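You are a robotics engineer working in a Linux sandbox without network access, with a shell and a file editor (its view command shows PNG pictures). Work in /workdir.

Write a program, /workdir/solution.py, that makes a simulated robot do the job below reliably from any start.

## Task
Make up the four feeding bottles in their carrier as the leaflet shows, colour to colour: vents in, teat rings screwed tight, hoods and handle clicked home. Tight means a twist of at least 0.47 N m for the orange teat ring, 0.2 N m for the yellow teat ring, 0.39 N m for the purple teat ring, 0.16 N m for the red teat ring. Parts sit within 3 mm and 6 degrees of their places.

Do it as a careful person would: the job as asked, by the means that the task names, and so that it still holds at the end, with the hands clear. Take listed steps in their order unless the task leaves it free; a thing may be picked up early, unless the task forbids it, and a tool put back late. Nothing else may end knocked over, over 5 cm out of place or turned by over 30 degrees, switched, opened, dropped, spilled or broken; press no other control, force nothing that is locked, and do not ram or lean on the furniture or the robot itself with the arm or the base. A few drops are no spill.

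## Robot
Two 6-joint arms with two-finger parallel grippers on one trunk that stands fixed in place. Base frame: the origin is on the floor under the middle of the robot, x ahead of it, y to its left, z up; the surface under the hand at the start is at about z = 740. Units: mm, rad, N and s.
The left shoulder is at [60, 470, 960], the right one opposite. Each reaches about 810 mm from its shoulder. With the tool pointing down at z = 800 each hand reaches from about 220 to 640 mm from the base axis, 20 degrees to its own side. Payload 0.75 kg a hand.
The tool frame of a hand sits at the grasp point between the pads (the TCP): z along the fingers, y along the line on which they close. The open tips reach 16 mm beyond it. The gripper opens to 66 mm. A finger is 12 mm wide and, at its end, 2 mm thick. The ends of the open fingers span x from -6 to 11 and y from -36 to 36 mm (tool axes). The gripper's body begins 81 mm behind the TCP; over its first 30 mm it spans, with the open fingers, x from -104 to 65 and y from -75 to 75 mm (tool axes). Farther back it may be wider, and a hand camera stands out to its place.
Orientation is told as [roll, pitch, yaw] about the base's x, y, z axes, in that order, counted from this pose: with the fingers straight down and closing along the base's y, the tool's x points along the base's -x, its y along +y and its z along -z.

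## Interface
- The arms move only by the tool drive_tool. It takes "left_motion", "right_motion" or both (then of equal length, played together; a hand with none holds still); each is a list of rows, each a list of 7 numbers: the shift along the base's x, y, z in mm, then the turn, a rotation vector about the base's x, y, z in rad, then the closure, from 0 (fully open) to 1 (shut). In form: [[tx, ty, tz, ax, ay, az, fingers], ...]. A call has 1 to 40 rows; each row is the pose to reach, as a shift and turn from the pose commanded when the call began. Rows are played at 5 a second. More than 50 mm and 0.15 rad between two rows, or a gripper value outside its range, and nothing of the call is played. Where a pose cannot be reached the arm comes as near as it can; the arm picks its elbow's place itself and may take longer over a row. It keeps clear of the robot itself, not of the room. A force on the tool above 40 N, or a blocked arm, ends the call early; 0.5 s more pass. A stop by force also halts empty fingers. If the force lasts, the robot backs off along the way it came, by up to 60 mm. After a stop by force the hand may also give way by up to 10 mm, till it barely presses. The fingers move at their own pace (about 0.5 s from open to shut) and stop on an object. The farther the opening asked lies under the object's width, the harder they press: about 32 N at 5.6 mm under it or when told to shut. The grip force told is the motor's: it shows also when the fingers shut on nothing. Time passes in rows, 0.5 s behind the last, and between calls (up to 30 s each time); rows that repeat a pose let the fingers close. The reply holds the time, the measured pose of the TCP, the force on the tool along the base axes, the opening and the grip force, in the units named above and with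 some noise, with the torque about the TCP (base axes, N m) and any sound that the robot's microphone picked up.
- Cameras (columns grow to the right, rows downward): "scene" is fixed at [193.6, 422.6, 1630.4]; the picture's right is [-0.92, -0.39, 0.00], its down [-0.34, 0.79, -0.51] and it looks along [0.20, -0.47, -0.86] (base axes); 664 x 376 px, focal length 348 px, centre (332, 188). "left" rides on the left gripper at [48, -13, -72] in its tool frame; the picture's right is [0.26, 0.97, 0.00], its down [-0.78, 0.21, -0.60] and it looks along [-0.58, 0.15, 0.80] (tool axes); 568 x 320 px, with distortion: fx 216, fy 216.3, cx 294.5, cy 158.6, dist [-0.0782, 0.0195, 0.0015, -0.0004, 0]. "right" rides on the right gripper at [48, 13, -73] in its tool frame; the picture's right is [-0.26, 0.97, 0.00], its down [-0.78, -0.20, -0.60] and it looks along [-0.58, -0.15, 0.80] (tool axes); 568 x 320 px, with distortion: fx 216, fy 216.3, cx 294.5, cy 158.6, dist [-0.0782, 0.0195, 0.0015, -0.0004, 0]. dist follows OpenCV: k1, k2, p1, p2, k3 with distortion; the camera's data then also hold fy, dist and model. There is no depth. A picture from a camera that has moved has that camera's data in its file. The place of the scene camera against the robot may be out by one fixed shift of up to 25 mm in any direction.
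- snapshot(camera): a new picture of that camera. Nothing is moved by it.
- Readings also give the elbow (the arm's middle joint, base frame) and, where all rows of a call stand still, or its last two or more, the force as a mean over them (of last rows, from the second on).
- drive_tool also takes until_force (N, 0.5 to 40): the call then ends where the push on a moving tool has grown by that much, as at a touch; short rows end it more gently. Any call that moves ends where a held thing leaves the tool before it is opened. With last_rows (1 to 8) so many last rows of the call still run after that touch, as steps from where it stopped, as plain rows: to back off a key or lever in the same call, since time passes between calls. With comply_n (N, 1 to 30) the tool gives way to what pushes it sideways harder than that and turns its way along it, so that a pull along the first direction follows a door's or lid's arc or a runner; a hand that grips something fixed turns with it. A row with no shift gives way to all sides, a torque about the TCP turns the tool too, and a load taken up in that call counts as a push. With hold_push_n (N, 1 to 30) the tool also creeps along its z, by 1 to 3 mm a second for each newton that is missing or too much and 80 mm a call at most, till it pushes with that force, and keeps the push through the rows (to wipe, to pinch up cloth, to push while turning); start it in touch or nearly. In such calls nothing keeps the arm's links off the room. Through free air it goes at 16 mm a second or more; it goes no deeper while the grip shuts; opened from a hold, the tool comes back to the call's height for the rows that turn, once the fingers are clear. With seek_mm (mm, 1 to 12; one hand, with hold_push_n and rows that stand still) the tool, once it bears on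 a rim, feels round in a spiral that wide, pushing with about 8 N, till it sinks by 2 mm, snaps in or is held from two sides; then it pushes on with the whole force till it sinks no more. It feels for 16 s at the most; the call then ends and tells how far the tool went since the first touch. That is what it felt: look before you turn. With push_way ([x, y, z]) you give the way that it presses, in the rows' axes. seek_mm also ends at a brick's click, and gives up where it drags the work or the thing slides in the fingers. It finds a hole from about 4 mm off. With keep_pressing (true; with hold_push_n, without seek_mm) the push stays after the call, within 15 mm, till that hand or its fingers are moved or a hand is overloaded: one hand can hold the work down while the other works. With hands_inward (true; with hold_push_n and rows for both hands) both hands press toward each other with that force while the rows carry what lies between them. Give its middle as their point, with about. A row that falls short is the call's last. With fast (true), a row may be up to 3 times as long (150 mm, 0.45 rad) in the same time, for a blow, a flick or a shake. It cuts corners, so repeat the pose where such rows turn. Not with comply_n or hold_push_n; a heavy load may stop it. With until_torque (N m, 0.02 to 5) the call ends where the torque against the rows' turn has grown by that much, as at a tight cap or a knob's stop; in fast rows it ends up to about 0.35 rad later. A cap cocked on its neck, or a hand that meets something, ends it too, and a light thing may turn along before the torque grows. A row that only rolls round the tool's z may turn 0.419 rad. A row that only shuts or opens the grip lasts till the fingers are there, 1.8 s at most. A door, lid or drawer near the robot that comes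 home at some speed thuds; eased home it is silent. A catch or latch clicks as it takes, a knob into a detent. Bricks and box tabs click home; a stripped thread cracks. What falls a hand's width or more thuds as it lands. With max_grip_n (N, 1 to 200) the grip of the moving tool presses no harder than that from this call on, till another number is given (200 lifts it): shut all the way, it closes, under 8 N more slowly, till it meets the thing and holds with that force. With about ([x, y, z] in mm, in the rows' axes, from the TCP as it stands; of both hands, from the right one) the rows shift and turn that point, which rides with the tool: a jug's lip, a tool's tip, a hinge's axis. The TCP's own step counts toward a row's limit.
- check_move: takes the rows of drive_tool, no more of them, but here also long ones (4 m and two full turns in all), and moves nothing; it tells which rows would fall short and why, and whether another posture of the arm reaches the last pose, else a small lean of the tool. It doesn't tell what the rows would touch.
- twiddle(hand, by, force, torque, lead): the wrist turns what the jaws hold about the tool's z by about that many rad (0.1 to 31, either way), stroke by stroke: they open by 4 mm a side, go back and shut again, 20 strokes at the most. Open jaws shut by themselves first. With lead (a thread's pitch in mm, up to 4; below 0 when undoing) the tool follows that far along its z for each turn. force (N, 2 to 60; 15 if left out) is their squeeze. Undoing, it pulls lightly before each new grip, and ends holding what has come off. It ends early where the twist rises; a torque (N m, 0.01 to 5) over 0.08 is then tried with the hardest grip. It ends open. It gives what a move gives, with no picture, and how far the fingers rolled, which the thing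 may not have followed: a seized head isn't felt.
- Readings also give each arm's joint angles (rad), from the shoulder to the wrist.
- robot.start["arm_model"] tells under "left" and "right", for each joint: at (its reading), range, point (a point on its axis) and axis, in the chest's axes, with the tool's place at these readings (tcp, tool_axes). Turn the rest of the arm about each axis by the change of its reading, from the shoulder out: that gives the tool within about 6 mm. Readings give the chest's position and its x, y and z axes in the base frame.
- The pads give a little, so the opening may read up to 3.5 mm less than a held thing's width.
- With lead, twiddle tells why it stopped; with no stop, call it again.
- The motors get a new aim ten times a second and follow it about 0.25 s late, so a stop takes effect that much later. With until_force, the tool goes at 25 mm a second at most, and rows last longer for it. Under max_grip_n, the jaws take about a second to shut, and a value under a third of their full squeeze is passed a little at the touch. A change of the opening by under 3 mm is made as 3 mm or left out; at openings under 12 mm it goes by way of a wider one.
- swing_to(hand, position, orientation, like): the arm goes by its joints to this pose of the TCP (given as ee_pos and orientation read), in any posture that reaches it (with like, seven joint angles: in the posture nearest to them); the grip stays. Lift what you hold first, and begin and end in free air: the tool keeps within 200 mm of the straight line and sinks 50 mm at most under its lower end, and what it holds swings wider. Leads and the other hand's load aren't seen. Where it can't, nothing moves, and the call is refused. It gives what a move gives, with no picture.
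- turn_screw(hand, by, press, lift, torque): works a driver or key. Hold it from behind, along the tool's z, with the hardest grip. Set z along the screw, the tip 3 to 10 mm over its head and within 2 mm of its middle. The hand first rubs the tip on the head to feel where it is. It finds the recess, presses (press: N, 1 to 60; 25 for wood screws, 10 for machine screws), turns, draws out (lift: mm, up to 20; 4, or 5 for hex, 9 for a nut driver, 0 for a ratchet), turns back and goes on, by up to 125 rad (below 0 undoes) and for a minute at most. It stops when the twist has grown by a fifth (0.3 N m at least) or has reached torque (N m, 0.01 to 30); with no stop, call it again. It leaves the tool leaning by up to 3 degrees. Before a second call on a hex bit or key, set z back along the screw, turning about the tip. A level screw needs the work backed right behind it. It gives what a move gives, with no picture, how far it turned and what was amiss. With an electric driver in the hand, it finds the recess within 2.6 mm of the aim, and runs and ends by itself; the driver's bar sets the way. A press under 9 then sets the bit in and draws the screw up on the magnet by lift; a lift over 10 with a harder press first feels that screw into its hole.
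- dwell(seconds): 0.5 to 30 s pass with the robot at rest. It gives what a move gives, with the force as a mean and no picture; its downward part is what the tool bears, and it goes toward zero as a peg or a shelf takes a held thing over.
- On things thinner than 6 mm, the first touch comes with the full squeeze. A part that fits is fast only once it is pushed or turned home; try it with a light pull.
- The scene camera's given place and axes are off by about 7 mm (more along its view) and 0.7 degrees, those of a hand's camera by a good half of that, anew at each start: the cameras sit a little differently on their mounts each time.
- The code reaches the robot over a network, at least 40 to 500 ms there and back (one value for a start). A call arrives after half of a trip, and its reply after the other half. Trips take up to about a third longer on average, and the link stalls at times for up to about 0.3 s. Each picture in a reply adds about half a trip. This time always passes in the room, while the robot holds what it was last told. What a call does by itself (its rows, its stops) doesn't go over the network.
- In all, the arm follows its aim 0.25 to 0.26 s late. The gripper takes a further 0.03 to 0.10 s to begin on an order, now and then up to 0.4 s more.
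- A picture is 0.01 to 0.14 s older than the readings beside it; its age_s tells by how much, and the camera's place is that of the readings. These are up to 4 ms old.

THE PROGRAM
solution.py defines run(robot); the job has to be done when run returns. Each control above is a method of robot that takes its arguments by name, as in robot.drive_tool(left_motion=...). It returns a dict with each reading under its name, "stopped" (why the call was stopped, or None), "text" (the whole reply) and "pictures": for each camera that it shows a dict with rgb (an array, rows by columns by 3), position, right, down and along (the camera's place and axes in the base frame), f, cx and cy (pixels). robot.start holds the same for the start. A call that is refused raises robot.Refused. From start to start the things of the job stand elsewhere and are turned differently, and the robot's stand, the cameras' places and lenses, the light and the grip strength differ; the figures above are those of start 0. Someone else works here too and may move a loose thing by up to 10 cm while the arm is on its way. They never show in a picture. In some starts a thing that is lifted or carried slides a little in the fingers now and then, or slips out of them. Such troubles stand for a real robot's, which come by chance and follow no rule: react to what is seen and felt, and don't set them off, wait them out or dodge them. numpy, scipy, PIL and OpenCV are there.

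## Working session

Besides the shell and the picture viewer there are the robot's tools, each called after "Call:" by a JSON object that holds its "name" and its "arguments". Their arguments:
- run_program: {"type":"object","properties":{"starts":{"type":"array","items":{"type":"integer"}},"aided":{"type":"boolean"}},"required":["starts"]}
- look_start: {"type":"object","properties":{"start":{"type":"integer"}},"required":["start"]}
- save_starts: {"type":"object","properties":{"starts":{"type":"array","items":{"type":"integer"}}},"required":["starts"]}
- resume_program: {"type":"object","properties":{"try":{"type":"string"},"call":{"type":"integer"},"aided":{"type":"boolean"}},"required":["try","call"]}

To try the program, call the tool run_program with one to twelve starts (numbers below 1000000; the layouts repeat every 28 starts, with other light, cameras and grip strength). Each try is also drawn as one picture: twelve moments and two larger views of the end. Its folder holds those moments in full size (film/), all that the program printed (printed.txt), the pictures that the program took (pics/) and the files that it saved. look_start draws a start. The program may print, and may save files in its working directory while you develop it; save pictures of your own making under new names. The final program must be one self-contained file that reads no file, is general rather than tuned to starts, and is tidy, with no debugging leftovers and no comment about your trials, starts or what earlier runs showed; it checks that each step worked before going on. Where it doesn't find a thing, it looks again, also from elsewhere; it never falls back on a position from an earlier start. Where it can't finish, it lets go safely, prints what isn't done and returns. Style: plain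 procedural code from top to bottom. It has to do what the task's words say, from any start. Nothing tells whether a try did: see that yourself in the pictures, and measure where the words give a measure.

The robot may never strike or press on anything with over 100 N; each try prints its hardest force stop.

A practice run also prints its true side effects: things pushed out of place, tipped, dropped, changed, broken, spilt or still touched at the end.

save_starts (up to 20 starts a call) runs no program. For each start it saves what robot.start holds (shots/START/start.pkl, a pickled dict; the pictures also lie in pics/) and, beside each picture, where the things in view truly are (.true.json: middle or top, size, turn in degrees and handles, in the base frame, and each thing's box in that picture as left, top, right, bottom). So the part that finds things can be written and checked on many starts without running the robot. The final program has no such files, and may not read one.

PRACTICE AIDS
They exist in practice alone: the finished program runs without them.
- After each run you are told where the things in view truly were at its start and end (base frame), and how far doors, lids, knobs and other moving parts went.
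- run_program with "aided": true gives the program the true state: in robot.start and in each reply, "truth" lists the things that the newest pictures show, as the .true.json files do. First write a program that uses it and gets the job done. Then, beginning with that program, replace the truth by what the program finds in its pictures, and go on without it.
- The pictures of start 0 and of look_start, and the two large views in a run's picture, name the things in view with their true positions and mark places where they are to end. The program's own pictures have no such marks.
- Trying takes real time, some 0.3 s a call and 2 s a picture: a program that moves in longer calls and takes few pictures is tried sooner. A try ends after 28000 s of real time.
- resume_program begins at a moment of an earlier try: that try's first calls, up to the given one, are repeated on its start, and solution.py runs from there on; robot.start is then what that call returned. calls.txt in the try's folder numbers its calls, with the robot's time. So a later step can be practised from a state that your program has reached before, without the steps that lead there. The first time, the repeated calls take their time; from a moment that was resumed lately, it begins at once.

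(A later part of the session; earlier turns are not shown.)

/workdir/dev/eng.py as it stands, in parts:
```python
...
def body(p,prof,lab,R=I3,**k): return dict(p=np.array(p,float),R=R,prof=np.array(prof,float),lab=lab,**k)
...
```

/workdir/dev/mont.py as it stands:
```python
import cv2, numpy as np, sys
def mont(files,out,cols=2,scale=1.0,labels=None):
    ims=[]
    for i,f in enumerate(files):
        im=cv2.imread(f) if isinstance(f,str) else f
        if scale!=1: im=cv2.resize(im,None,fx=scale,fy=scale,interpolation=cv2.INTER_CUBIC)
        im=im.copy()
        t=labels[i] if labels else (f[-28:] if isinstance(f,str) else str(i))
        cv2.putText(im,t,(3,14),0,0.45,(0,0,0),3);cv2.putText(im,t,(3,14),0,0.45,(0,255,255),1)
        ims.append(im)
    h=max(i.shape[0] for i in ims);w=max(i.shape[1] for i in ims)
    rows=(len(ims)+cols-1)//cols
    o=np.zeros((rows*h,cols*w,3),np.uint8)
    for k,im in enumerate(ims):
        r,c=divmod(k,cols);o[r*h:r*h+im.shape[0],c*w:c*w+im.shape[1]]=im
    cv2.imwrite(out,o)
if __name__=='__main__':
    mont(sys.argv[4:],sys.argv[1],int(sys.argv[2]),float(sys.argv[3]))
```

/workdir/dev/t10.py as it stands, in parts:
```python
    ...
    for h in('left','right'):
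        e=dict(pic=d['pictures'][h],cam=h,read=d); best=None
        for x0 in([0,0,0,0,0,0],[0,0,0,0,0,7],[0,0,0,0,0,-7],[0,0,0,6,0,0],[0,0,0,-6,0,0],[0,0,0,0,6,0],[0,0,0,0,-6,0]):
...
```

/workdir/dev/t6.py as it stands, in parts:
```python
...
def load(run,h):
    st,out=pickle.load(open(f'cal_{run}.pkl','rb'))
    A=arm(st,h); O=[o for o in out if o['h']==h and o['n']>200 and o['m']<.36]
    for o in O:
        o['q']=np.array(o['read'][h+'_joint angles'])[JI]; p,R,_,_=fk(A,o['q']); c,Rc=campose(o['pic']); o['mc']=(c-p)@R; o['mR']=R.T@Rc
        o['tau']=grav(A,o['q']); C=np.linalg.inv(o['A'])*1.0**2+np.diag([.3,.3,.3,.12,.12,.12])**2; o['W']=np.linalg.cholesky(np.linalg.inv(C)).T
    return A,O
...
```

```bash
cd /workdir
cat > dev/p1_base.py <<'E'
"""Make up four feeding bottles in their carrier: bottles, vents, teat rings, hoods, handle.

The hand cameras fit the known shapes of the parts; one filter holds the poses of all parts together with the
errors of both arms. Lengths are in mm; in six-vectors (shift, turn) the turn is in hundredths of a radian.
"""
import cv2
import numpy as np
from scipy.ndimage import map_coordinates
from scipy.spatial.transform import Rotation

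HANDS = ('left', 'right')
OTHER = {'left': 'right', 'right': 'left'}
JOINTS = [0, 1, 3, 4, 5, 6]
CRAD = 0.01
TABLE, TRAY = 740.0, 744.0
OPEN = 66.0
UP = np.array([0.0, 0.0, 1.0])
DOWN_TOOL = np.diag([-1.0, 1.0, -1.0])

S = {}


# ---------------------------------------------------------------- poses

def rot(v):
    return cv2.Rodrigues(np.array(v, float))[0]


def rotvec(R):
    return Rotation.from_matrix(R).as_rotvec()


def rot_y(a):
    c, s = np.cos(a), np.sin(a)
    return np.array([[c, 0, s], [0, 1, 0], [-s, 0, c]])


def rot_z(a):
    c, s = np.cos(a), np.sin(a)
    return np.array([[c, -s, 0], [s, c, 0], [0, 0, 1]])


def frame(p=(0, 0, 0), R=None):
    T = np.eye(4)
    T[:3, 3] = p
    if R is not None:
        T[:3, :3] = R
    return T


def inverse(T):
    return frame(-T[:3, 3] @ T[:3, :3], T[:3, :3].T)


def apply(T, X):
    return np.asarray(X, float) @ T[:3, :3].T + T[:3, 3]


def nudged(T, d):
    return frame(T[:3, 3] + d[:3], rot(d[3:] * CRAD) @ T[:3, :3])


def shifted(T, d):
    return frame(T[:3, 3] + d, T[:3, :3])


def twist(A, B):
    """The shift and turn that lead from pose A to pose B."""
    return np.r_[B[:3, 3] - A[:3, 3], rotvec(B[:3, :3] @ A[:3, :3].T) / CRAD]


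def lever(r):
    """Carries a twist over to a point that lies r away."""
    M = np.eye(6)
    M[:3, 3:] = CRAD * np.array([[0, r[2], -r[1]], [-r[2], 0, r[0]], [r[1], -r[0], 0]])
    return M


def norm(v):
    return float(np.linalg.norm(v))


def unit(v):
    return np.asarray(v, float) / (norm(v) + 1e-12)


def heading(a):
    return np.array([np.cos(a), np.sin(a), 0.0])


def wrap(a):
    return (a + np.pi) % (2 * np.pi) - np.pi


def angle(a, b):
    return float(np.arccos(np.clip(unit(a) @ unit(b), -1, 1)))


def swing(a, b):
    """The smallest rotation that turns direction a into b."""
    axis = np.cross(a, b)
    return rot(unit(axis if norm(axis) > 1e-9 else np.cross(a, [0.6, 0.8, 0])) * angle(a, b))


def ramp(x, a, b):
    return np.clip((x - a) / (b - a), 0, 1)


# ---------------------------------------------------------------- arms

# Errors of an arm: joint zeros, its foot, the camera's mount, and what is left over near the present posture.
ARM_SIGMA = np.array([2, 2, 3, 6, 4, 6, 5, 5, 5, 1, 1, 0.5, 3.5, 3, 4.5, 0.4, 0.4, 0.4, 0.6, 0.6, 0.6, 0.25, 0.25, 0.25])
ARM_STATE = {'left': slice(0, 24), 'right': slice(24, 48)}


def read_pose(reply, hand):
    return frame(reply[hand + '_ee_pos'], Rotation.from_euler('xyz', reply[hand + '_orientation']).as_matrix() @ DOWN_TOOL)


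def picture_pose(picture):
    u, _, vt = np.linalg.svd(np.array([picture['right'], picture['down'], picture['along']], float).T)
    return frame(picture['position'], u @ vt)


def make_arm(start, hand):
    model = start['arm_model'][hand]
    point, at = np.array(model['point']), model['at']
    upper = point[3] - point[1]
    return dict(shoulder=point[1] + start['chest position'], sign=np.sign(model['axis'][0][2]),
                upper=norm(upper), fore=norm(point[5] - point[3]), tool=norm(model['tcp'] - point[5]),
                bend=angle(upper, UP) * np.sign(np.cross(UP, upper) @ model['axis'][1]) - at[1],
                limits=np.array(model['range'])[JOINTS], error=np.zeros(24), looked=None, closure=0.0)


def forward(hand, q):
    """The tool's pose that the robot reads at joint angles q."""
    arm = S[hand]
    a, b = q[1] + arm['bend'], q[1] + q[2]
    turn = rot_z(arm['sign'] * q[0])
    wrist = turn @ [arm['upper'] * np.sin(a) + arm['fore'] * np.sin(b), 0, arm['upper'] * np.cos(a) + arm['fore'] * np.cos(b)]
    R = turn @ rot_y(b) @ rot_z(arm['sign'] * q[3]) @ rot_y(q[4]) @ rot_z(arm['sign'] * q[5])
    return frame(arm['shoulder'] + wrist + arm['tool'] * R[:, 2], R)


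def backward(hand, T, near=None):
    """The joint angles for a pose as it is read, wrist bent down unless near has it bent up; stretched if too far."""
    arm = S[hand]
    w = T[:3, 3] - arm['tool'] * T[:3, 2] - arm['shoulder']
    u, f = arm['upper'], arm['fore']
    azimuth = np.arctan2(w[1], w[0])
    elbow = np.arccos(np.clip((w @ w - u * u - f * f) / (2 * u * f), -1, 1))
    a = np.arctan2(np.hypot(w[0], w[1]), w[2]) - np.arctan2(f * np.sin(elbow), u + f * np.cos(elbow))
    M = (rot_z(azimuth) @ rot_y(a + elbow)).T @ T[:3, :3]
    wrist = np.array([np.arctan2(M[1, 2], M[0, 2]), np.arccos(np.clip(M[2, 2], -1, 1)), np.arctan2(M[2, 1], -M[2, 0])])
    if near is not None and abs(wrap(arm['sign'] * wrist[0] - near[3])) > np.pi / 2:
        wrist = np.array([wrap(wrist[0] + np.pi), -wrist[1], wrap(wrist[2] + np.pi)])
    return np.array([arm['sign'] * azimuth, a - arm['bend'], elbow + arm['bend'],
                     arm['sign'] * wrist[0], wrist[1], arm['sign'] * wrist[2]])


def foot_error(hand, error):
    shoulder = frame(S[hand]['shoulder'])
    return nudged(shoulder, error[6:12]) @ inverse(shoulder)


def true_tool(hand, q, error=None):
    error = S[hand]['error'] if error is None else error
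    return foot_error(hand, error) @ forward(hand, q + error[:6] * CRAD) @ nudged(np.eye(4), error[18:])


def true_camera(hand, q, error=None):
    error = S[hand]['error'] if error is None else error
    return true_tool(hand, q, error) @ nudged(S[hand]['mount'], error[12:18])


def joints_for(hand, T, near=None):
    """The joint readings at which the tool truly has pose T."""
    error = S[hand]['error']
    plain = inverse(foot_error(hand, error)) @ T @ inverse(nudged(np.eye(4), error[18:]))
    return backward(hand, plain, near) - error[:6] * CRAD


def tool(hand):
    return true_tool(hand, S[hand]['q'])


def take_readings(reply):
    S['reply'] = reply
    for hand in HANDS:
        S[hand]['q'] = backward(hand, read_pose(reply, hand), np.array(reply[hand + '_joint angles'])[JOINTS])
        S[hand]['opening'] = reply[hand + '_opening']
    return reply

E
cat > dev/p2_things.py <<'E'

# ---------------------------------------------------------------- the things

COLOURS = ('red', 'orange', 'yellow', 'purple')
SHADES = COLOURS + ('blue', 'white', 'green', 'clear')
SOCKETS = {'yellow': (45, 45), 'orange': (-45, 45), 'purple': (-45, -45), 'red': (45, -45)}


def piece(profile, shades, sharp=None, place=None):
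    """A body of revolution: (radius, height) corners, a shade for each side, and the corners that give clean edges."""
    profile = np.array(profile, float)
    shades = [shades] * (len(profile) - 1) if isinstance(shades, str) else shades
    return dict(profile=profile, shades=np.array([SHADES.index(s) for s in shades]),
                sharp=range(len(profile)) if sharp is None else sharp, place=np.eye(4) if place is None else place)


def shape(kind, colour):
    if kind == 'socket':
        return [piece([(29.5, 5), (29.7, 30), (31.4, 36), (27.3, 36), (25.8, 30), (25.6, 5)], colour, [2, 3])]
    if kind == 'carrier':
        sockets = [dict(shape('socket', c)[0], place=frame((*xy, 0))) for c, xy in SOCKETS.items()]
        return sockets + [piece([(10, 4), (10, 36), (5.5, 36), (5.5, 10)], 'white', [])]
    if kind == 'bottle':
        return [piece([(0, 0), (24.8, 0), (24.8, 60.5), (24.8, 82.4), (18, 97), (18, 112), (0, 112)],
                      ['clear', 'clear', colour, 'clear', 'clear', 'clear'], [2, 3])]
    if kind == 'vent':
        return [piece([(0, 0), (5, 0), (5, 57), (14, 65), (14, 71.5), (17.9, 71.5), (17.9, 74.5), (0, 74.5)], 'blue')]
    if kind == 'ring':
        return [piece([(0, 0), (23.3, 0), (23.6, 13), (20.8, 13), (20.8, 19), (17.5, 22.1), (15, 22.1)], colour, [1, 2, 4, 5]),
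                piece([(16, 20), (15, 32), (7, 41), (7, 54), (0, 57)], 'clear', [])]
    if kind == 'hood':
        return [piece([(0, 0), (22.6, 0), (22.4, 20), (20.2, 35), (17, 43.5), (9.5, 47.4), (0, 47.9)], colour)]
    if kind == 'peg':
        return [piece([(8.5, 0), (8.5, 36), (0, 36)], 'green', [])]
    bar = frame((0, 0, 190), rot_y(np.pi / 2))
    return [piece([(0, -40), (7, -40), (10, -36), (10, 36), (7, 40), (0, 40)], 'blue', place=bar),
            piece([(0, 0), (5, 0), (5, 22), (10, 22), (10, 27), (7, 32), (7, 182)], 'white', [])]


def standing(xy, yaw=100.0):
    """How unsure the pose of a thing that stands on the tray or table is."""
    return np.array([xy, xy, 0.3, 0.3, 0.3, yaw])


def add_thing(kind, colour, pose, sigma):
    n = len(S['P'])
    thing = dict(kind=kind, colour=colour, pose=pose, on=None, state=slice(n, n + 6), pieces=shape(kind, colour),
                 name=kind if colour not in COLOURS else colour + ' ' + kind, support=0.0, missed=False)
    S['P'] = np.pad(S['P'], (0, 6))
    S['things'].append(thing)
    put(thing, None, pose, sigma)
    return thing


def drop_thing(thing):
    S['things'] = [t for t in S['things'] if t is not thing]


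def things(kind, colour=None):
    return [t for t in S['things'] if t['kind'] == kind and colour in (None, t['colour'])]


def the(kind, colour=None):
    return next(iter(things(kind, colour)), None)


def base_pose(on):
    return np.eye(4) if on is None else tool(on) if on in HANDS else where(on)


def where(thing):
    return base_pose(thing['on']) @ thing['pose']


def put(thing, on, pose, sigma):
    """From now on the thing is at this pose and rides on a hand, on another thing or on nothing."""
    thing['on'], thing['pose'] = on, inverse(base_pose(on)) @ pose
    S['P'][thing['state'], :] = 0
    S['P'][:, thing['state']] = 0
    loosen(thing, sigma)


def loosen(thing, sigma):
    """Adds doubt about a thing's pose; sigma is told along its own axes."""
    axes = np.kron(np.eye(2), thing['pose'][:3, :3])
    S['P'][thing['state'], thing['state']] += axes @ np.diag(np.square(sigma)) @ axes.T


def arm_jacobian(pose_of, hand, q):
    error = S[hand]['error']
    T = pose_of(hand, q, error)
    J = np.zeros((6, len(S['P'])))
    for k, step in enumerate(np.eye(24) * 1e-3):
        D = pose_of(hand, q, error + step)
        W = D[:3, :3] @ T[:3, :3].T
        J[:, ARM_STATE[hand].start + k] = np.r_[D[:3, 3] - T[:3, 3], np.array([W[2, 1], W[0, 2], W[1, 0]]) / CRAD] / 1e-3
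    return J


def thing_jacobian(thing):
    on = thing['on']
    base = base_pose(on)
    if on is None:
        J = np.zeros((6, len(S['P'])))
    else:
        J = arm_jacobian(true_tool, on, S[on]['q']) if on in HANDS else thing_jacobian(on)
        J = lever(base[:3, :3] @ thing['pose'][:3, 3]) @ J
    J[:, thing['state']] = np.kron(np.eye(2), base[:3, :3])
    return J


def save_state():
    return {h: S[h]['error'].copy() for h in HANDS}, [t['pose'] for t in S['things']]


def set_state(saved, change):
    for hand in HANDS:
        S[hand]['error'] = saved[0][hand] + change[ARM_STATE[hand]]
    for thing, pose in zip(S['things'], saved[1]):
        thing['pose'] = nudged(pose, change[thing['state']])

E
cat > dev/p3_vision.py <<'E'

# ---------------------------------------------------------------- pictures

STRIDE = 2
WOOD = np.array([0.6, 0.482, 0.348])
# Outline of the open finger nearer to the camera and of the farther one: (x, distance from the pad, z) in tool axes.
FINGER_LINES = ([(14.04, 14.27, -12), (8.41, 1.98, 16.33), (8.41, 0.31, 16.33), (-1.56, 0.31, 16.33), (-18.35, 4.9, -30)],
                [(13.94, 13.41, -12), (8.35, 0.86, 16.17), (8.35, -0.77, 16.17), (-1.46, -0.77, 16.17), (-18.53, 4.14, -30)])
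FINGER_HULL = np.array([(8.6, 2, 16.4), (8.6, 0, 16.4), (-1.8, 0, 16.4), (-1.8, 2, 16.4), (14, 14, -12), (14, 0, -12),
                        (21, 30, -26), (21, 0, -45), (22, 36, -45), (-22, 0, -45), (-22, 30, -45)])


def project(view, Y):
    """Pixels of points that are given in the camera's axes."""
    k1, k2, p1, p2 = view['dist'][:4]
    z = np.maximum(Y[..., 2], 1.0)
    x, y = Y[..., 0] / z, Y[..., 1] / z
    r2 = np.minimum(x * x + y * y, 4.0)
    g = 1 + k1 * r2 + k2 * r2 * r2
    return np.stack([view['f'] * (x * g + 2 * p1 * x * y + p2 * (r2 + 2 * x * x)) + view['cx'],
                     view['fy'] * (y * g + p1 * (r2 + 2 * y * y) + 2 * p2 * x * y) + view['cy']], -1)


def rays(view, uv):
    k1, k2, p1, p2 = view['dist'][:4]
    x = xd = (uv[..., 0] - view['cx']) / view['f']
    y = yd = (uv[..., 1] - view['cy']) / view['fy']
    for _ in range(7):
        r2 = x * x + y * y
        g = 1 + k1 * r2 + k2 * r2 * r2
        x, y = (xd - 2 * p1 * x * y - p2 * (r2 + 2 * x * x)) / g, (yd - p1 * (r2 + 2 * y * y) - 2 * p2 * x * y) / g
    d = np.stack([x, y, np.ones_like(x)], -1)
    return d / np.linalg.norm(d, axis=-1, keepdims=True)


def camera(view):
    return true_camera(view['hand'], view['q'])


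def pixels(view, X):
    return project(view, apply(inverse(camera(view)), X))


def on_level(view, uv, z):
    C = camera(view)
    d = C[:3, :3] @ rays(view, np.asarray(uv, float))
    return C[:3, 3] + d * (z - C[2, 3]) / min(d[2], -0.05)


def balanced(hand, rgb):
    """The picture with colour cast and brightness set by the wooden top."""
    image = rgb.astype(np.float32) / 255
    h, s, v = cv2.split(cv2.cvtColor(cv2.GaussianBlur(image, (0, 0), 1.0), cv2.COLOR_RGB2HSV))
    wood = image[(h > 24) & (h < 42) & (s > 0.25) & (s < 0.56) & (v > 0.2)]
    if len(wood) > 8000 or 'gain' not in S[hand]:
        tone = np.median(wood / wood[:, :1], 0) * np.median(wood[:, 0]) if len(wood) else WOOD
        S[hand]['gain'] = (WOOD / tone).astype(np.float32)
    return image * S[hand]['gain']


def shade_maps(image):
    """For each shade, how well each pixel shows it; and the black pixels, which belong to the robot."""
    h, s, v = cv2.split(cv2.cvtColor(cv2.GaussianBlur(image, (0, 0), 0.6), cv2.COLOR_RGB2HSV))
    h = (h + 40) % 360 - 40
    maps = [ramp(h, -25, -15) * ramp(h, 17, 11) * ramp(s, 0.25, 0.4),
            ramp(h, 11, 17) * ramp(h, 40, 34) * ramp(s + 0.018 * (32 - np.minimum(h, 32)), 0.5, 0.6),
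            ramp(h, 39, 45) * ramp(h, 80, 68) * ramp(s, 0.32, 0.48),
            ramp(h, 222, 238) * ramp(h, 315, 295) * ramp(s, 0.17, 0.3),
            ramp(h, 186, 194) * ramp(h, 222, 214) * ramp(s, 0.4, 0.55),
            ramp(s, 0.2, 0.12) * ramp(v, 0.3, 0.4),
            ramp(h, 110, 130) * ramp(h, 195, 182) * ramp(s, 0.12, 0.2)]
    return np.array(maps, np.float32) * ramp(v, 0.1, 0.16), (v < 0.12) | ((v < 0.25) & (s < 0.22))


def finger_mask(view):
    mask = np.zeros(view['image'].shape[:2], np.uint8)
    to_camera = inverse(nudged(S[view['hand']]['mount'], S[view['hand']]['error'][12:18]))
    for side in (-1, 1):
        Y = apply(to_camera, (FINGER_HULL + (0, view['opening'] / 2, 0)) * (1, side, 1))
        hull = cv2.convexHull((Y[:, :2] / np.maximum(Y[:, 2:], 4)).astype(np.float32))[:, 0]
        rim = np.concatenate([np.linspace(a, b, 24) for a, b in zip(hull, np.roll(hull, -1, 0))])
        cv2.fillPoly(mask, [np.int32(np.round(project(view, np.c_[rim, np.ones(len(rim))] * 100)))], 1)
    return cv2.dilate(mask, np.ones((3, 3), np.uint8)) > 0


def shrink(image):
    return cv2.blur(image.astype(np.float32), (3, 3))[::STRIDE, ::STRIDE]


def make_view(hand, picture):
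    arm = S[hand]
    view = {key: picture[key] for key in ('f', 'fy', 'cx', 'cy', 'dist')}
    arm['q'] = backward(hand, picture_pose(picture) @ inverse(arm['mount']), arm['q'])
    view.update(hand=hand, q=arm['q'], opening=arm['opening'], image=balanced(hand, picture['rgb']))
    view['maps'], black = shade_maps(view['image'])
    view['hidden'] = (black | finger_mask(view)).astype(np.float32)
    view['small'] = np.array([shrink(m) for m in view['maps']])
    view['open'] = (shrink(view['hidden']) < 0.3).astype(np.float32)
    if 'rays' not in arm:
        rows, columns = np.mgrid[:black.shape[0]:STRIDE, :black.shape[1]:STRIDE]
        arm['rays'] = rays(view, np.dstack([columns, rows]).astype(float))
    return view


# ---------------------------------------------------------------- what a picture should show

def bodies_of(some):
    return [(thing, part, where(thing) @ part['place']) for thing in some for part in thing['pieces']]


def cast(bodies, origin, directions):
    """For each ray: the distance to the first body that it meets, the shade there, and that body's number."""
    depth = np.full(len(directions), 1e9)
    shade, owner = np.full((2, len(directions)), -1)
    for number, (_, part, T) in enumerate(bodies):
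        profile = part['profile']
        low, high = profile[:, 1].min(), profile[:, 1].max()
        w = apply(T, (0, 0, (low + high) / 2)) - origin
        along = directions @ w
        near = np.nonzero((w @ w - along * np.abs(along)) < profile[:, 0].max() ** 2 + (high - low) ** 2 / 4 + 1)[0]
        if not len(near):
            continue
        o, d = (origin - T[:3, 3]) @ T[:3, :3], directions[near] @ T[:3, :3]
        r0, z0 = profile[:-1, :1], profile[:-1, 1:]
        dr, dz = np.diff(profile, axis=0).T[:, :, None]
        dz = np.where(np.abs(dz) < 0.02, 0.02, dz)
        slope = dr / dz
        radius = r0 + slope * (o[2] - z0)
        a = d[:, 0] ** 2 + d[:, 1] ** 2 - (slope * d[:, 2]) ** 2 + 1e-12
        b = o[0] * d[:, 0] + o[1] * d[:, 1] - radius * slope * d[:, 2]
        square = b * b - a * (o[0] ** 2 + o[1] ** 2 - radius ** 2)
        t = (np.array([-1, 1])[:, None, None] * np.sqrt(np.maximum(square, 0)) - b) / a
        share = (o[2] + t * d[:, 2] - z0) / dz
        t = np.where((square > 0) & (share >= 0) & (share <= 1) & (t > 0), t, 1e9).min(0)
        first = t.min(0) < depth[near]
        depth[near[first]] = t.min(0)[first]
        shade[near[first]] = part['shades'][t.argmin(0)[first]]
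        owner[near[first]] = number
    return depth, shade, owner


def outline_points(part, eye, focal):
    """Points and tangents along the corners and the flanks of a piece, as seen from eye in the piece's axes."""
    profile = part['profile']
    scale = focal / norm(eye - (0, 0, profile[:, 1].mean())) / 3.0
    distance, azimuth = np.hypot(eye[0], eye[1]) + 1e-9, np.arctan2(eye[1], eye[0])
    points, tangents = [np.zeros((0, 3))], [np.zeros((0, 3))]
    for r, z in profile[list(part['sharp'])]:
        if r > 1:
            n = int(np.clip(2 * np.pi * r * scale, 12, 90))
            a = azimuth + (np.arange(n) + 0.5) * 2 * np.pi / n
            points.append(np.c_[r * np.cos(a), r * np.sin(a), np.full(n, z)])
            tangents.append(np.c_[-np.sin(a), np.cos(a), np.zeros(n)])
    for k in range(len(profile) - 1):
        (r, z), (dr, dz) = profile[k], profile[k + 1] - profile[k]
        if k in part['sharp'] and k + 1 in part['sharp'] and abs(dz) > 0.1:
            cosine = (r + dr / dz * (eye[2] - z)) / distance
            if abs(cosine) < 1:
                n = int(max(1, np.hypot(dr, dz) * scale * distance / norm(eye)))
                for side in (-1, 1):
                    out = heading(azimuth + side * np.arccos(cosine))
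                    points.append(out * r + UP * z + (np.arange(n)[:, None] + 0.5) / n * (out * dr + UP * dz))
                    tangents.append(np.tile(unit(out * dr + UP * dz), (n, 1)))
    return np.concatenate(points), np.concatenate(tangents)


def sample(image, uv, outside=0.0):
    return map_coordinates(image, [uv[..., 1], uv[..., 0]], order=1, cval=outside)


def expected_edges(view, wanted):
    """For each wanted thing: the points of its outline that should be seen, with outward normals and inner shades."""
    C = camera(view)
    to_camera = inverse(C)
    bodies = bodies_of(S['things'])
    found = []
    for number, (thing, part, T) in enumerate(bodies):
        if not any(thing is t for t in wanted):
            continue
        points, tangents = outline_points(part, apply(inverse(T), C[:3, 3]), view['f'])
        Y = apply(to_camera @ T, points)
        uv = project(view, Y)
        along = project(view, apply(to_camera @ T, points + 0.01 * tangents)) - uv
        normal = along[:, ::-1] * (1, -1) / (np.linalg.norm(along, axis=1, keepdims=True) + 1e-12)
        keep = (Y[:, 2] > 0.4 * np.linalg.norm(Y, axis=1)) & (sample(view['hidden'], uv, 1.0) < 0.5)
        found.append(np.c_[apply(part['place'], points), uv, normal, np.linalg.norm(Y, axis=1), np.full(len(Y), number)][keep])
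    found = np.concatenate(found + [np.zeros((0, 9))])
    points, uv, normal, distance, number = found[:, :3], found[:, 3:5], found[:, 5:7], found[:, 7], found[:, 8].astype(int)
    probes = np.concatenate([uv + step * normal for step in (0.15, -0.15, 1.8, -1.8)])
    depth, shade, owner = (a.reshape(4, -1) for a in cast(bodies, C[:3, 3], rays(view, probes) @ C[:3, :3].T))
    own = (owner[:2] == number) & (shade[:2] < SHADES.index('green')) & (np.abs(depth[:2] - distance) < 6)
    keep = (own[0] != own[1]) & (shade[0] != shade[1]) & (shade[0] == shade[2]) & (shade[1] == shade[3])
    keep &= depth[:2].min(0) > distance - 6
    normal = np.where(own[0][:, None], -normal, normal)
    inner = np.where(own[0], shade[0], shade[1])
    edges = []
    for thing in wanted:
        mine = keep & np.isin(number, [k for k, body in enumerate(bodies) if body[0] is thing])
        if mine.sum() >= 4:
            edges.append((thing, points[mine], normal[mine], inner[mine]))
    return edges


def find_edges(view, uv, normal, inner, reach):
    """Searches along the normals for the pixel where the inner shade ends; also tells which were found and open to view."""
    steps = np.arange(-reach - 3, reach + 3.01, 0.5)
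    line = uv[:, None] + steps[None, :, None] * normal[:, None]
    colour = np.stack([sample(view['image'][..., k], line) for k in range(3)], -1)
    shade = map_coordinates(view['maps'], [np.repeat(inner[:, None], len(steps), 1), line[..., 1], line[..., 0]], order=1)
    hidden = sample(view['hidden'], line, 1.0)
    k, row = np.arange(6, len(steps) - 6), np.arange(len(uv))
    step = colour[:, k - 1] - colour[:, k + 1]
    score = np.linalg.norm(step - 0.6 * step.mean(-1, keepdims=True), axis=-1) * np.exp(-0.5 * (steps[k] / reach) ** 2)
    score *= np.maximum(shade[:, k - 3] + shade[:, k - 4] - shade[:, k + 3] - shade[:, k + 5], 0) / 2
    best = k[score.argmax(1)]
    inside, outside = colour[row, best - 3], colour[row, best + 3]
    axis = inside - outside - 0.6 * (inside - outside).mean(-1, keepdims=True)
    share = np.stack([((colour[row, best + j] - outside) * axis).sum(-1) for j in range(-3, 4)], 1)
    share = np.clip(share / (((inside - outside) * axis).sum(-1, keepdims=True) + 1e-9), 0, 1)
    offset = steps[best] - 1.75 + 0.5 * share.sum(1)
    free = np.max([hidden[row, best + j] for j in (-4, 0, 4, 6)], 0) < 0.3
    return uv + offset[:, None] * normal, free & (score.max(1) > 0.008), free


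def match_mask(view, mask, shade, reach, ignore=None):
    """Slides a predicted patch over the picture. Gives the best overlap, its shift in pixels and the share in view."""
    rows, columns = np.nonzero(mask)
    pad = int(reach / STRIDE) + 1
    rim = 3
    hull = np.zeros((np.ptp(rows) + 2 * rim + 1, np.ptp(columns) + 2 * rim + 1), np.uint8)
    inside = np.zeros(hull.shape, np.float32)
    inside[rows - rows.min() + rim, columns - columns.min() + rim] = 1
    cv2.fillConvexPoly(hull, cv2.convexHull(np.argwhere(inside)[:, ::-1].astype(np.int32)), 1)
    around = cv2.dilate(hull, cv2.getStructuringElement(cv2.MORPH_ELLIPSE, (2 * rim + 1,) * 2)) - inside
    if ignore is not None:
        around *= 1 - np.pad(ignore, rim)[rows.min():rows.max() + 2 * rim + 1, columns.min():columns.max() + 2 * rim + 1]
    window = np.s_[rows.min():rows.max() + 2 * (rim + pad) + 1, columns.min():columns.max() + 2 * (rim + pad) + 1]
    visible = np.pad(view['open'], rim + pad)[window]
    shown = np.pad(view['small'][shade], rim + pad)[window] * visible
    hit, spill, area = (cv2.matchTemplate(a, b.astype(np.float32), cv2.TM_CCORR)
                        for a, b in ((shown, inside), (shown, around), (visible, inside)))
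    score = hit / (area + spill + 0.05 * len(rows) + 2)
    away = np.hypot(*np.mgrid[-pad:pad + 1, -pad:pad + 1]) / pad
    row, column = np.unravel_index((score - 0.05 * away ** 2).argmax(), score.shape)
    return score[row, column], np.array([column - pad, row - pad]) * float(STRIDE), area[row, column] / len(rows)


# ---------------------------------------------------------------- the filter

def normal_rows(view, C, X, normal, origin):
    """How far points move along their normals in the picture for a twist of their thing about origin."""
    Y = apply(inverse(C), X)
    uv = project(view, Y)
    slope = np.stack([((project(view, Y + step) - uv) * normal).sum(1) / 0.01 for step in np.eye(3) * 0.01], 1) @ C[:3, :3].T
    return uv, np.c_[slope, np.cross(X - origin, slope) * CRAD]


def relative_jacobian(thing, C, camera_jacobian):
    return thing_jacobian(thing) - lever(where(thing)[:3, 3] - C[:3, 3]) @ camera_jacobian


def correct(view, sights, saved, change, spread, floor):
    """One robust step of the filter. A sight is (thing, points in its axes, normals, pixels where they were found)."""
    P = S['P']
    floor = np.diag(np.square([floor] * 3 + [2 * floor] * 3))
    camera_jacobian = arm_jacobian(true_camera, view['hand'], view['q'])
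    links = [relative_jacobian(sight[0], camera(view), camera_jacobian) for sight in sights]
    for width in (3 * spread, 1.5 * spread, spread):
        C = camera(view)
        H, g = np.zeros(P.shape), np.zeros(len(P))
        for (thing, points, normal, found), link in zip(sights, links):
            T = where(thing)
            uv, J = normal_rows(view, C, apply(T, points), normal, T[:3, 3])
            residual = ((uv - found) * normal).sum(1)
            weight = 1 / (spread ** 2 + residual ** 2 * (spread / width) ** 2)
            information = J.T @ (J * weight[:, None])
            cap = np.linalg.inv(np.eye(6) + information @ floor)
            H += link.T @ cap @ information @ link
            g += link.T @ cap @ J.T @ (weight * residual)
        posterior = np.linalg.solve(np.eye(len(P)) + P @ H, P)
        change = posterior @ (H @ change - g)
        set_state(saved, change)
    return change, (posterior + posterior.T) / 2


def coarse_sights(view):
    """Finds each piece's patch of colour near where it is expected; marks the things that aren't there."""
    C = camera(view)
    bodies = bodies_of(S['things'])
    grid = S[view['hand']]['rays']
    directions = grid.reshape(-1, 3) @ C[:3, :3].T
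    depth, shades, owner = (a.reshape(grid.shape[:2]) for a in cast(bodies, C[:3, 3], directions))
    camera_jacobian = arm_jacobian(true_camera, view['hand'], view['q'])
    sights, tried = [], []
    for number, (thing, part, T) in enumerate(bodies):
        shade = part['shades'].min()
        mask = (owner == number) & (shades == shade)
        if shade > SHADES.index('blue') or (mask * view['open']).sum() < 15:
            continue
        X = C[:3, 3] + (directions[mask.ravel()] * depth[mask][:, None]).mean(0)
        uv, J = normal_rows(view, C, np.array([X, X]), np.eye(2), where(thing)[:3, 3])
        J = J @ relative_jacobian(thing, C, camera_jacobian)
        reach = np.clip(3 * np.sqrt(np.linalg.eigvalsh(J @ S['P'] @ J.T).max()), 6, 60)
        others = cv2.dilate(((shades == shade) & (owner != number)).astype(np.uint8), np.ones((3, 3), np.uint8))
        score, shift, share = match_mask(view, mask, shade, reach, others)
        if score > 0.35 and share > 0.3:
            sights.append((thing, apply(inverse(where(thing)), [X, X]), np.eye(2), uv + shift))
        if (mask * view['open']).sum() > max(25, 0.5 * mask.sum()):
            tried.append(thing)
    for thing in tried:
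        thing['missed'] = not any(sight[0] is thing for sight in sights)
    return sights


def forget_posture(view):
    """What was learnt about the arm's error near its last posture fades as the arm moves."""
    arm = S[view['hand']]
    kept = 0.0 if arm['looked'] is None else 0.95 * np.exp(-norm(view['q'] - arm['looked']) / 0.6)
    local = slice(ARM_STATE[view['hand']].start + 18, ARM_STATE[view['hand']].stop)
    arm['error'][18:] *= kept
    S['P'][local, :] *= kept
    S['P'][:, local] *= kept
    S['P'][local, local] += np.diag(ARM_SIGMA[18:] ** 2) * (1 - kept ** 2)
    arm['looked'] = view['q']


def absorb(view):
    """Fits all known things to a picture. A thing's support is then the share of its open outline that was found."""
    forget_posture(view)
    for thing in S['things']:
        thing['support'], thing['points'], thing['missed'] = 0.0, 0, False
    saved, change, posterior = save_state(), np.zeros(len(S['P'])), S['P']
    coarse = coarse_sights(view)
    if not coarse:
        return view
    change, _ = correct(view, coarse, saved, change, 3.0, 1.0)
    wanted = [t for t in S['things'] if any(sight[0] is t for sight in coarse)]
    for reach in (7, 4, 3, 2):
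        if reach in (7, 3):
            edges = expected_edges(view, wanted)
        sights = []
        for thing, points, normal, inner in edges:
            uv = pixels(view, apply(where(thing), points))
            found, good, free = find_edges(view, uv, normal, inner, reach)
            close = good & (np.linalg.norm(found - uv, axis=1) < 1.0)
            thing['support'], thing['points'] = close.sum() / (free.sum() + 3), int(close.sum())
            if good.sum() >= 4 and (reach > 3 or thing['support'] > 0.3):
                sights.append((thing, points[good], normal[good], found[good]))
        change, posterior = correct(view, sights, saved, change, 0.3 * reach, 0.25)
    S['P'] = posterior
    view['sights'] = sights
    return view


def calibrate_mount(view):
    """Finds where the camera truly sits on the hand from the outline of the open fingers."""
    arm = S[view['hand']]
    points, tangents = [], []
    for side in (-1, 1):
        line = np.array(FINGER_LINES[0 if side * arm['mount'][1, 3] > 0 else 1]) + (0, view['opening'] / 2, 0)
        line = line * (1, side, 1)
        for k, shares in ((0, np.linspace(0, 0.9, 14)), (2, np.linspace(0.25, 0.75, 4)), (3, np.linspace(0.08, 1, 16))):
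            points.append(line[k] + shares[:, None] * (line[k + 1] - line[k]))
            tangents.append(np.tile(-side * unit(line[k + 1] - line[k]), (len(shares), 1)))
    points, tangents = np.concatenate(points), np.concatenate(tangents)
    bright = cv2.GaussianBlur(view['image'].max(-1), (0, 0), 0.6)
    state = slice(ARM_STATE[view['hand']].start + 12, ARM_STATE[view['hand']].start + 18)
    P, before, change = S['P'], save_state(), np.zeros(len(S['P']))
    for reach in (22, 16, 10, 6, 4, 2, 2):
        C = nudged(arm['mount'], arm['error'][12:18])
        uv = project(view, apply(inverse(C), points))
        along = project(view, apply(inverse(C), points + 0.01 * tangents)) - uv
        normal = along[:, ::-1] * (1, -1) / np.linalg.norm(along, axis=1, keepdims=True)
        steps = np.arange(-reach - 3, reach + 3.01, 0.5)
        line = sample(bright, uv[:, None] + steps[None, :, None] * normal[:, None])
        k, row = np.arange(6, len(steps) - 6), np.arange(len(uv))
        score = (line[:, k + 1] - line[:, k - 1]) / (0.06 + line[:, k - 4]) * np.exp(-0.5 * (steps[k] / reach) ** 2)
        best = k[score.argmax(1)]
        dark, light = line[row, best - 4], line[row, best + 5]
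        share = np.stack([(light - line[row, best + j]) / (light - dark + 1e-6) for j in range(-4, 6)], 1)
        offset = steps[best] - 2.25 + 0.5 * np.clip(share, 0, 1).sum(1)
        weight = (light - dark > 0.1) / (0.1 * reach ** 2 + offset ** 2)
        J = np.zeros((len(uv), len(P)))
        J[:, state] = -normal_rows(view, C, points, normal, C[:3, 3])[1]
        H = J.T @ (J * weight[:, None])
        posterior = np.linalg.solve(np.eye(len(P)) + P @ H, P)
        change = posterior @ (H @ change + J.T @ (weight * offset))
        set_state(before, change)
    if np.mean((light - dark > 0.1) & (np.abs(offset) < 0.7)) < 0.6:
        set_state(before, 0 * change)
        return False
    S['P'] = (posterior + posterior.T) / 2
    return True


def begin(robot):
    start = robot.start
    S.clear()
    S.update(robot=robot, things=[], P=np.diag(np.tile(ARM_SIGMA, 2) ** 2))
    for hand in HANDS:
        S[hand] = make_arm(start, hand)
        S[hand]['mount'] = inverse(read_pose(start, hand)) @ picture_pose(start['pictures'][hand])
    take_readings(start)

E
cat > dev/dv.py <<'E'
# dev helpers: load the parts into this namespace
import os
os.environ['OMP_NUM_THREADS']='1';os.environ['OPENBLAS_NUM_THREADS']='1'
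import glob,pickle,json,time,sys,types
for _f in sorted(glob.glob('/workdir/dev/p[0-9]_*.py')): exec(compile(open(_f).read(),_f,'exec'))
from mont import mont
cv2.setNumThreads(1)
np.set_printoptions(precision=2,suppress=True,linewidth=190)
def fake(start): return types.SimpleNamespace(start=start)
def from_truth(T,sig=10):
    d={t['name']:np.array(t['centre'],float) for t in T}; T=list(T)
    if 'red hood' not in d and 'purple hood' in d: T.append(dict(name='red hood',centre=d['purple hood']+(d['purple teat ring']-d['yellow teat ring'])/3,tilt=0,yaw=0))
    for t in T:
        n=t['name']; c=n.split()[0]; xy=t['centre'][:2]
        k='carrier' if 'carrier' in n else 'bottle' if 'banded' in n else 'ring' if 'ring' in n else 'hood' if 'hood' in n else 'vent' if 'vent' in n else None
        if k is None or t['tilt']>3: continue
        th=add_thing(k,c,frame((*xy,TABLE if k=='carrier' else TRAY),rot_z(np.radians(t['yaw']))),standing(sig,10)); th['truth']=np.array(t['centre'])
def overlay(view,s=1.15,some=None,hid=False):
    im=cv2.resize((np.clip(view['image'],0,1)[...,::-1]**.8*255).astype(np.uint8),None,fx=s,fy=s,interpolation=cv2.INTER_CUBIC)
    if hid:
        cs,_=cv2.findContours(cv2.resize(view['hidden'],im.shape[1::-1]).round().astype(np.uint8),cv2.RETR_LIST,cv2.CHAIN_APPROX_NONE); cv2.drawContours(im,cs,-1,(255,0,255),1)
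    for thing,points,normal,inner in expected_edges(view,some or S['things']):
        uv=pixels(view,apply(where(thing),points)); f,good,free=find_edges(view,uv,normal,inner,2); r=((uv-f)*normal).sum(1)
        for a,e,g in zip(uv,r,good): cv2.circle(im,tuple(np.int32(((a+.5)*s-.5)*16)),11,(0,0,255) if not g else (0,255,0) if abs(e)<.7 else (255,255,255) if e>0 else (0,0,0),-1,cv2.LINE_AA,4)
    return im
E
cat > dev/t12.py <<'E'
from dv import *
D=pickle.load(open(f'/workdir/runs/{sys.argv[1]}/log.pkl','rb')); st=D['start']; begin(fake(st))
for h in HANDS: print(calibrate_mount(make_view(h,st['pictures'][h])),S[h]['error'][12:18],twist(forward(h,S[h]['q']),read_pose(st,h)))
from_truth(st['truth'],.5); out=[]
for k,e in enumerate(D['pics']):
    if e['tag']=='b' or e['cam']=='scene': continue
    t0=time.time(); take_readings(e['read']); v=make_view(e['cam'],e['pic']); C0=true_tool(v['hand'],v['q']); absorb(v)
    if k%2==0: print(k,e['cam'],twist(C0,true_tool(v['hand'],v['q'])),S[e['cam']]['error'][18:],np.array([t['support'] for t in S['things'] if t['points']]).round(1),[t['name'] for t in S['things'] if t['missed']],round(time.time()-t0,2))
    if k in(0,17,18,34,45,60): out.append(overlay(v,hid=True))
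for h in HANDS: print(S[h]['error'])
mont(out,'/workdir/v/a.png',3)
E
cd dev; python3 t12.py 006_start26
```

```text
True [ 7.02 -0.94 -5.14 -0.13 -0.18  0.34] [-0.  0.  0.  0.  0.  0.]
True [-7.02 -2.23  3.47  0.22  0.28 -0.38] [ 0.  0.  0.  0.  0. -0.]
0 right [-4.46 -1.24  3.07  5.13  5.53 -1.05] [-0.04 -0.06 -0.02 -0.03  0.03 -0.  ] [1.  0.8 0.4 0.8 0.4 0.9 0.9 0.8 0.9 0.9 0.9 0.9] [] 0.41
2 right [ 0.28  0.06  0.12 -0.03  0.04  0.13] [-0.01  0.01 -0.07  0.02  0.03 -0.04] [1.  0.9 0.7 0.9 0.9 0.9 0.9 0.9 0.9] [] 0.32
8 right [-0.02 -0.41  0.3   0.21  0.02  0.16] [-0.14 -0.01 -0.23  0.05  0.07 -0.06] [1.  0.8 0.7 0.8 0.8 0.9 0.7 0.8 0.7] [] 0.23
14 right [-0.09  0.23  0.53 -0.11 -0.07  0.01] [ 0.03  0.13 -0.25  0.05  0.04 -0.02] [0.9 0.9 0.6 0.9 0.8 0.9 0.8 0.8 0.8] [] 0.28
16 right [ 0.2   0.3   0.25  0.   -0.08 -0.  ] [ 0.08  0.14 -0.09 -0.03  0.03 -0.07] [0.9 0.9 0.7 0.9 0.9 0.9 0.9 0.9 0.9] [] 0.31
18 right [-0.18 -0.24  0.07  0.07  0.02 -0.11] [ 0.08 -0.22 -0.05  0.02 -0.01  0.14] [1.  0.9 0.9 0.9 0.8 0.9 0.8] [] 0.21
20 right [ 0.21  0.24 -0.02 -0.03 -0.04 -0.03] [-0.07 -0.    0.01 -0.03 -0.07  0.08] [1.  0.7 0.9 0.9 0.8 0.9 0.9 0.8] [] 0.19
22 right [ 0.09  0.28 -0.11  0.07 -0.08 -0.13] [-0.03  0.17  0.   -0.09  0.    0.02] [0.9 0.9 0.7 0.8 0.9 0.9 0.8 0.9 0.8] [] 0.32
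24 right [ 0.38  0.1  -0.43  0.02 -0.06  0.13] [-0.1   0.03  0.05  0.03  0.   -0.05] [1.  0.9 0.8 0.5 0.9 0.8 0.9 0.8] [] 0.32
26 right [ 0.25  0.31  0.55 -0.05  0.09 -0.2 ] [-0.07  0.09 -0.38 -0.03 -0.03  0.13] [1.  0.8 0.9 0.5 0.8 0.6 0.7 0.8] ['orange hood'] 0.33
28 right [ 0.44 -0.04 -0.34  0.03  0.02  0.11] [0.06 0.04 0.07 0.01 0.03 0.01] [0.9 0.5 0.8 0.6 0.9 0.6 0.9 0.8] [] 0.28
30 right [-0.07 -0.3   0.03  0.07  0.05 -0.12] [ 0.11 -0.08 -0.17 -0.04  0.03  0.08] [1.  0.8 0.9 0.5 0.8 0.7 0.8] [] 0.31
32 right [-0.08  0.04 -0.07  0.05  0.08 -0.  ] [ 0.13  0.03  0.07  0.01  0.06 -0.  ] [0.8 0.9 0.5] [] 0.19
34 left [-3.43 -4.9   3.37 -1.   -0.56  0.07] [ 0.01  0.02 -0.    0.01 -0.   -0.  ] [1.  0.5] [] 0.18
36 left [ 0.69  0.5  -0.45 -0.43 -0.1  -0.48] [-0.2   0.17  0.05  0.06 -0.09  0.11] [1.  0.9 0.9 0.9 0.9 0.6 0.6 0.3 0.8 0.8 0.8 0.7] [] 0.32
42 left [-0.92  0.54 -0.17  0.04 -0.02  0.07] [ 0.02  0.29 -0.02 -0.01 -0.06 -0.06] [0.8 0.8 0.9 0.9 0.9] [] 0.21
48 left [ 0.81 -0.86  1.89 -0.23 -0.11 -0.04] [ 0.08 -0.04 -0.41  0.04  0.01  0.04] [1.  0.8 0.7 0.9 0.7 0.4] [] 0.25
50 left [-0.12  0.12 -0.19 -0.01  0.11 -0.07] [-0.06  0.3  -0.15 -0.13 -0.03  0.01] [0.9 0.8 0.6 0.9 0.8 0.7] [] 0.15
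52 left [-0.03  0.17 -0.09 -0.22  0.34 -0.12] [ 0.16  0.09 -0.12  0.15 -0.07  0.06] [0.9 0.9 0.9 0.8 0.8 0.8 0.8 0.7 0.8 0.9 0.8 0.7] [] 0.38
54 left [-0.12 -0.02 -0.67  0.04  0.06  0.03] [-0.13  0.21  0.1  -0.11  0.03 -0.02] [1.] [] 0.17
56 left [-0.01 -0.15 -0.02 -0.03 -0.08  0.03] [ 0.06  0.22 -0.04 -0.05 -0.03 -0.06] [1.  0.9 0.8 0.9 0.9 0.8] [] 0.22
58 left [-0.85 -1.06 -6.06 -0.85  1.66  0.67] [ 0.44 -0.47  0.01  0.21  0.07 -0.04] [0.9 0.9 0.6 0.4] [] 0.17
60 left [-0.21  2.15 -0.16  0.51  0.22 -0.1 ] [ 0.24  1.66  0.52 -0.68  0.28 -0.17] [0.7 0.6 0.2] [] 0.18
62 left [-0.21 -0.07 -1.2   0.54  0.02 -0.01] [ 0.27  0.59  0.79 -0.47  0.07 -0.02] [1.  0.8 0.9 0.9] [] 0.19
64 left [ 0.37  0.82 -0.56 -0.07 -0.09 -0.57] [0.18 0.43 0.14 0.21 0.24 0.39] [0.9 0.9 0.9 0.9 0.9 0.7 0.8 0.8 0.7] [] 0.26
66 left [-0.24 -0.62 -0.08 -0.07  0.06  0.09] [ 0.36 -0.33  0.68 -0.08  0.19  0.02] [1.  0.9 0.8 0.9 0.9 0.4 0.6 0.6 0.8 0.8 0.7 0.7] [] 0.32
[-1.03 -1.76  1.    1.59 -2.43 -1.71 -4.5  -2.35  0.57  0.58  0.55  0.04  7.39 -1.3  -4.74 -0.52 -0.76  0.22 -0.28  0.34  0.13 -0.17 -0.13  0.09]
[-2.48 -0.62 -0.56  8.67  0.86 -3.67  1.71 -5.24 -0.18  0.48  0.48 -0.15 -7.15 -2.15  3.37  0.3   0.49 -0.34  0.07 -0.22 -0.22  0.11 -0.06  0.13]
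```

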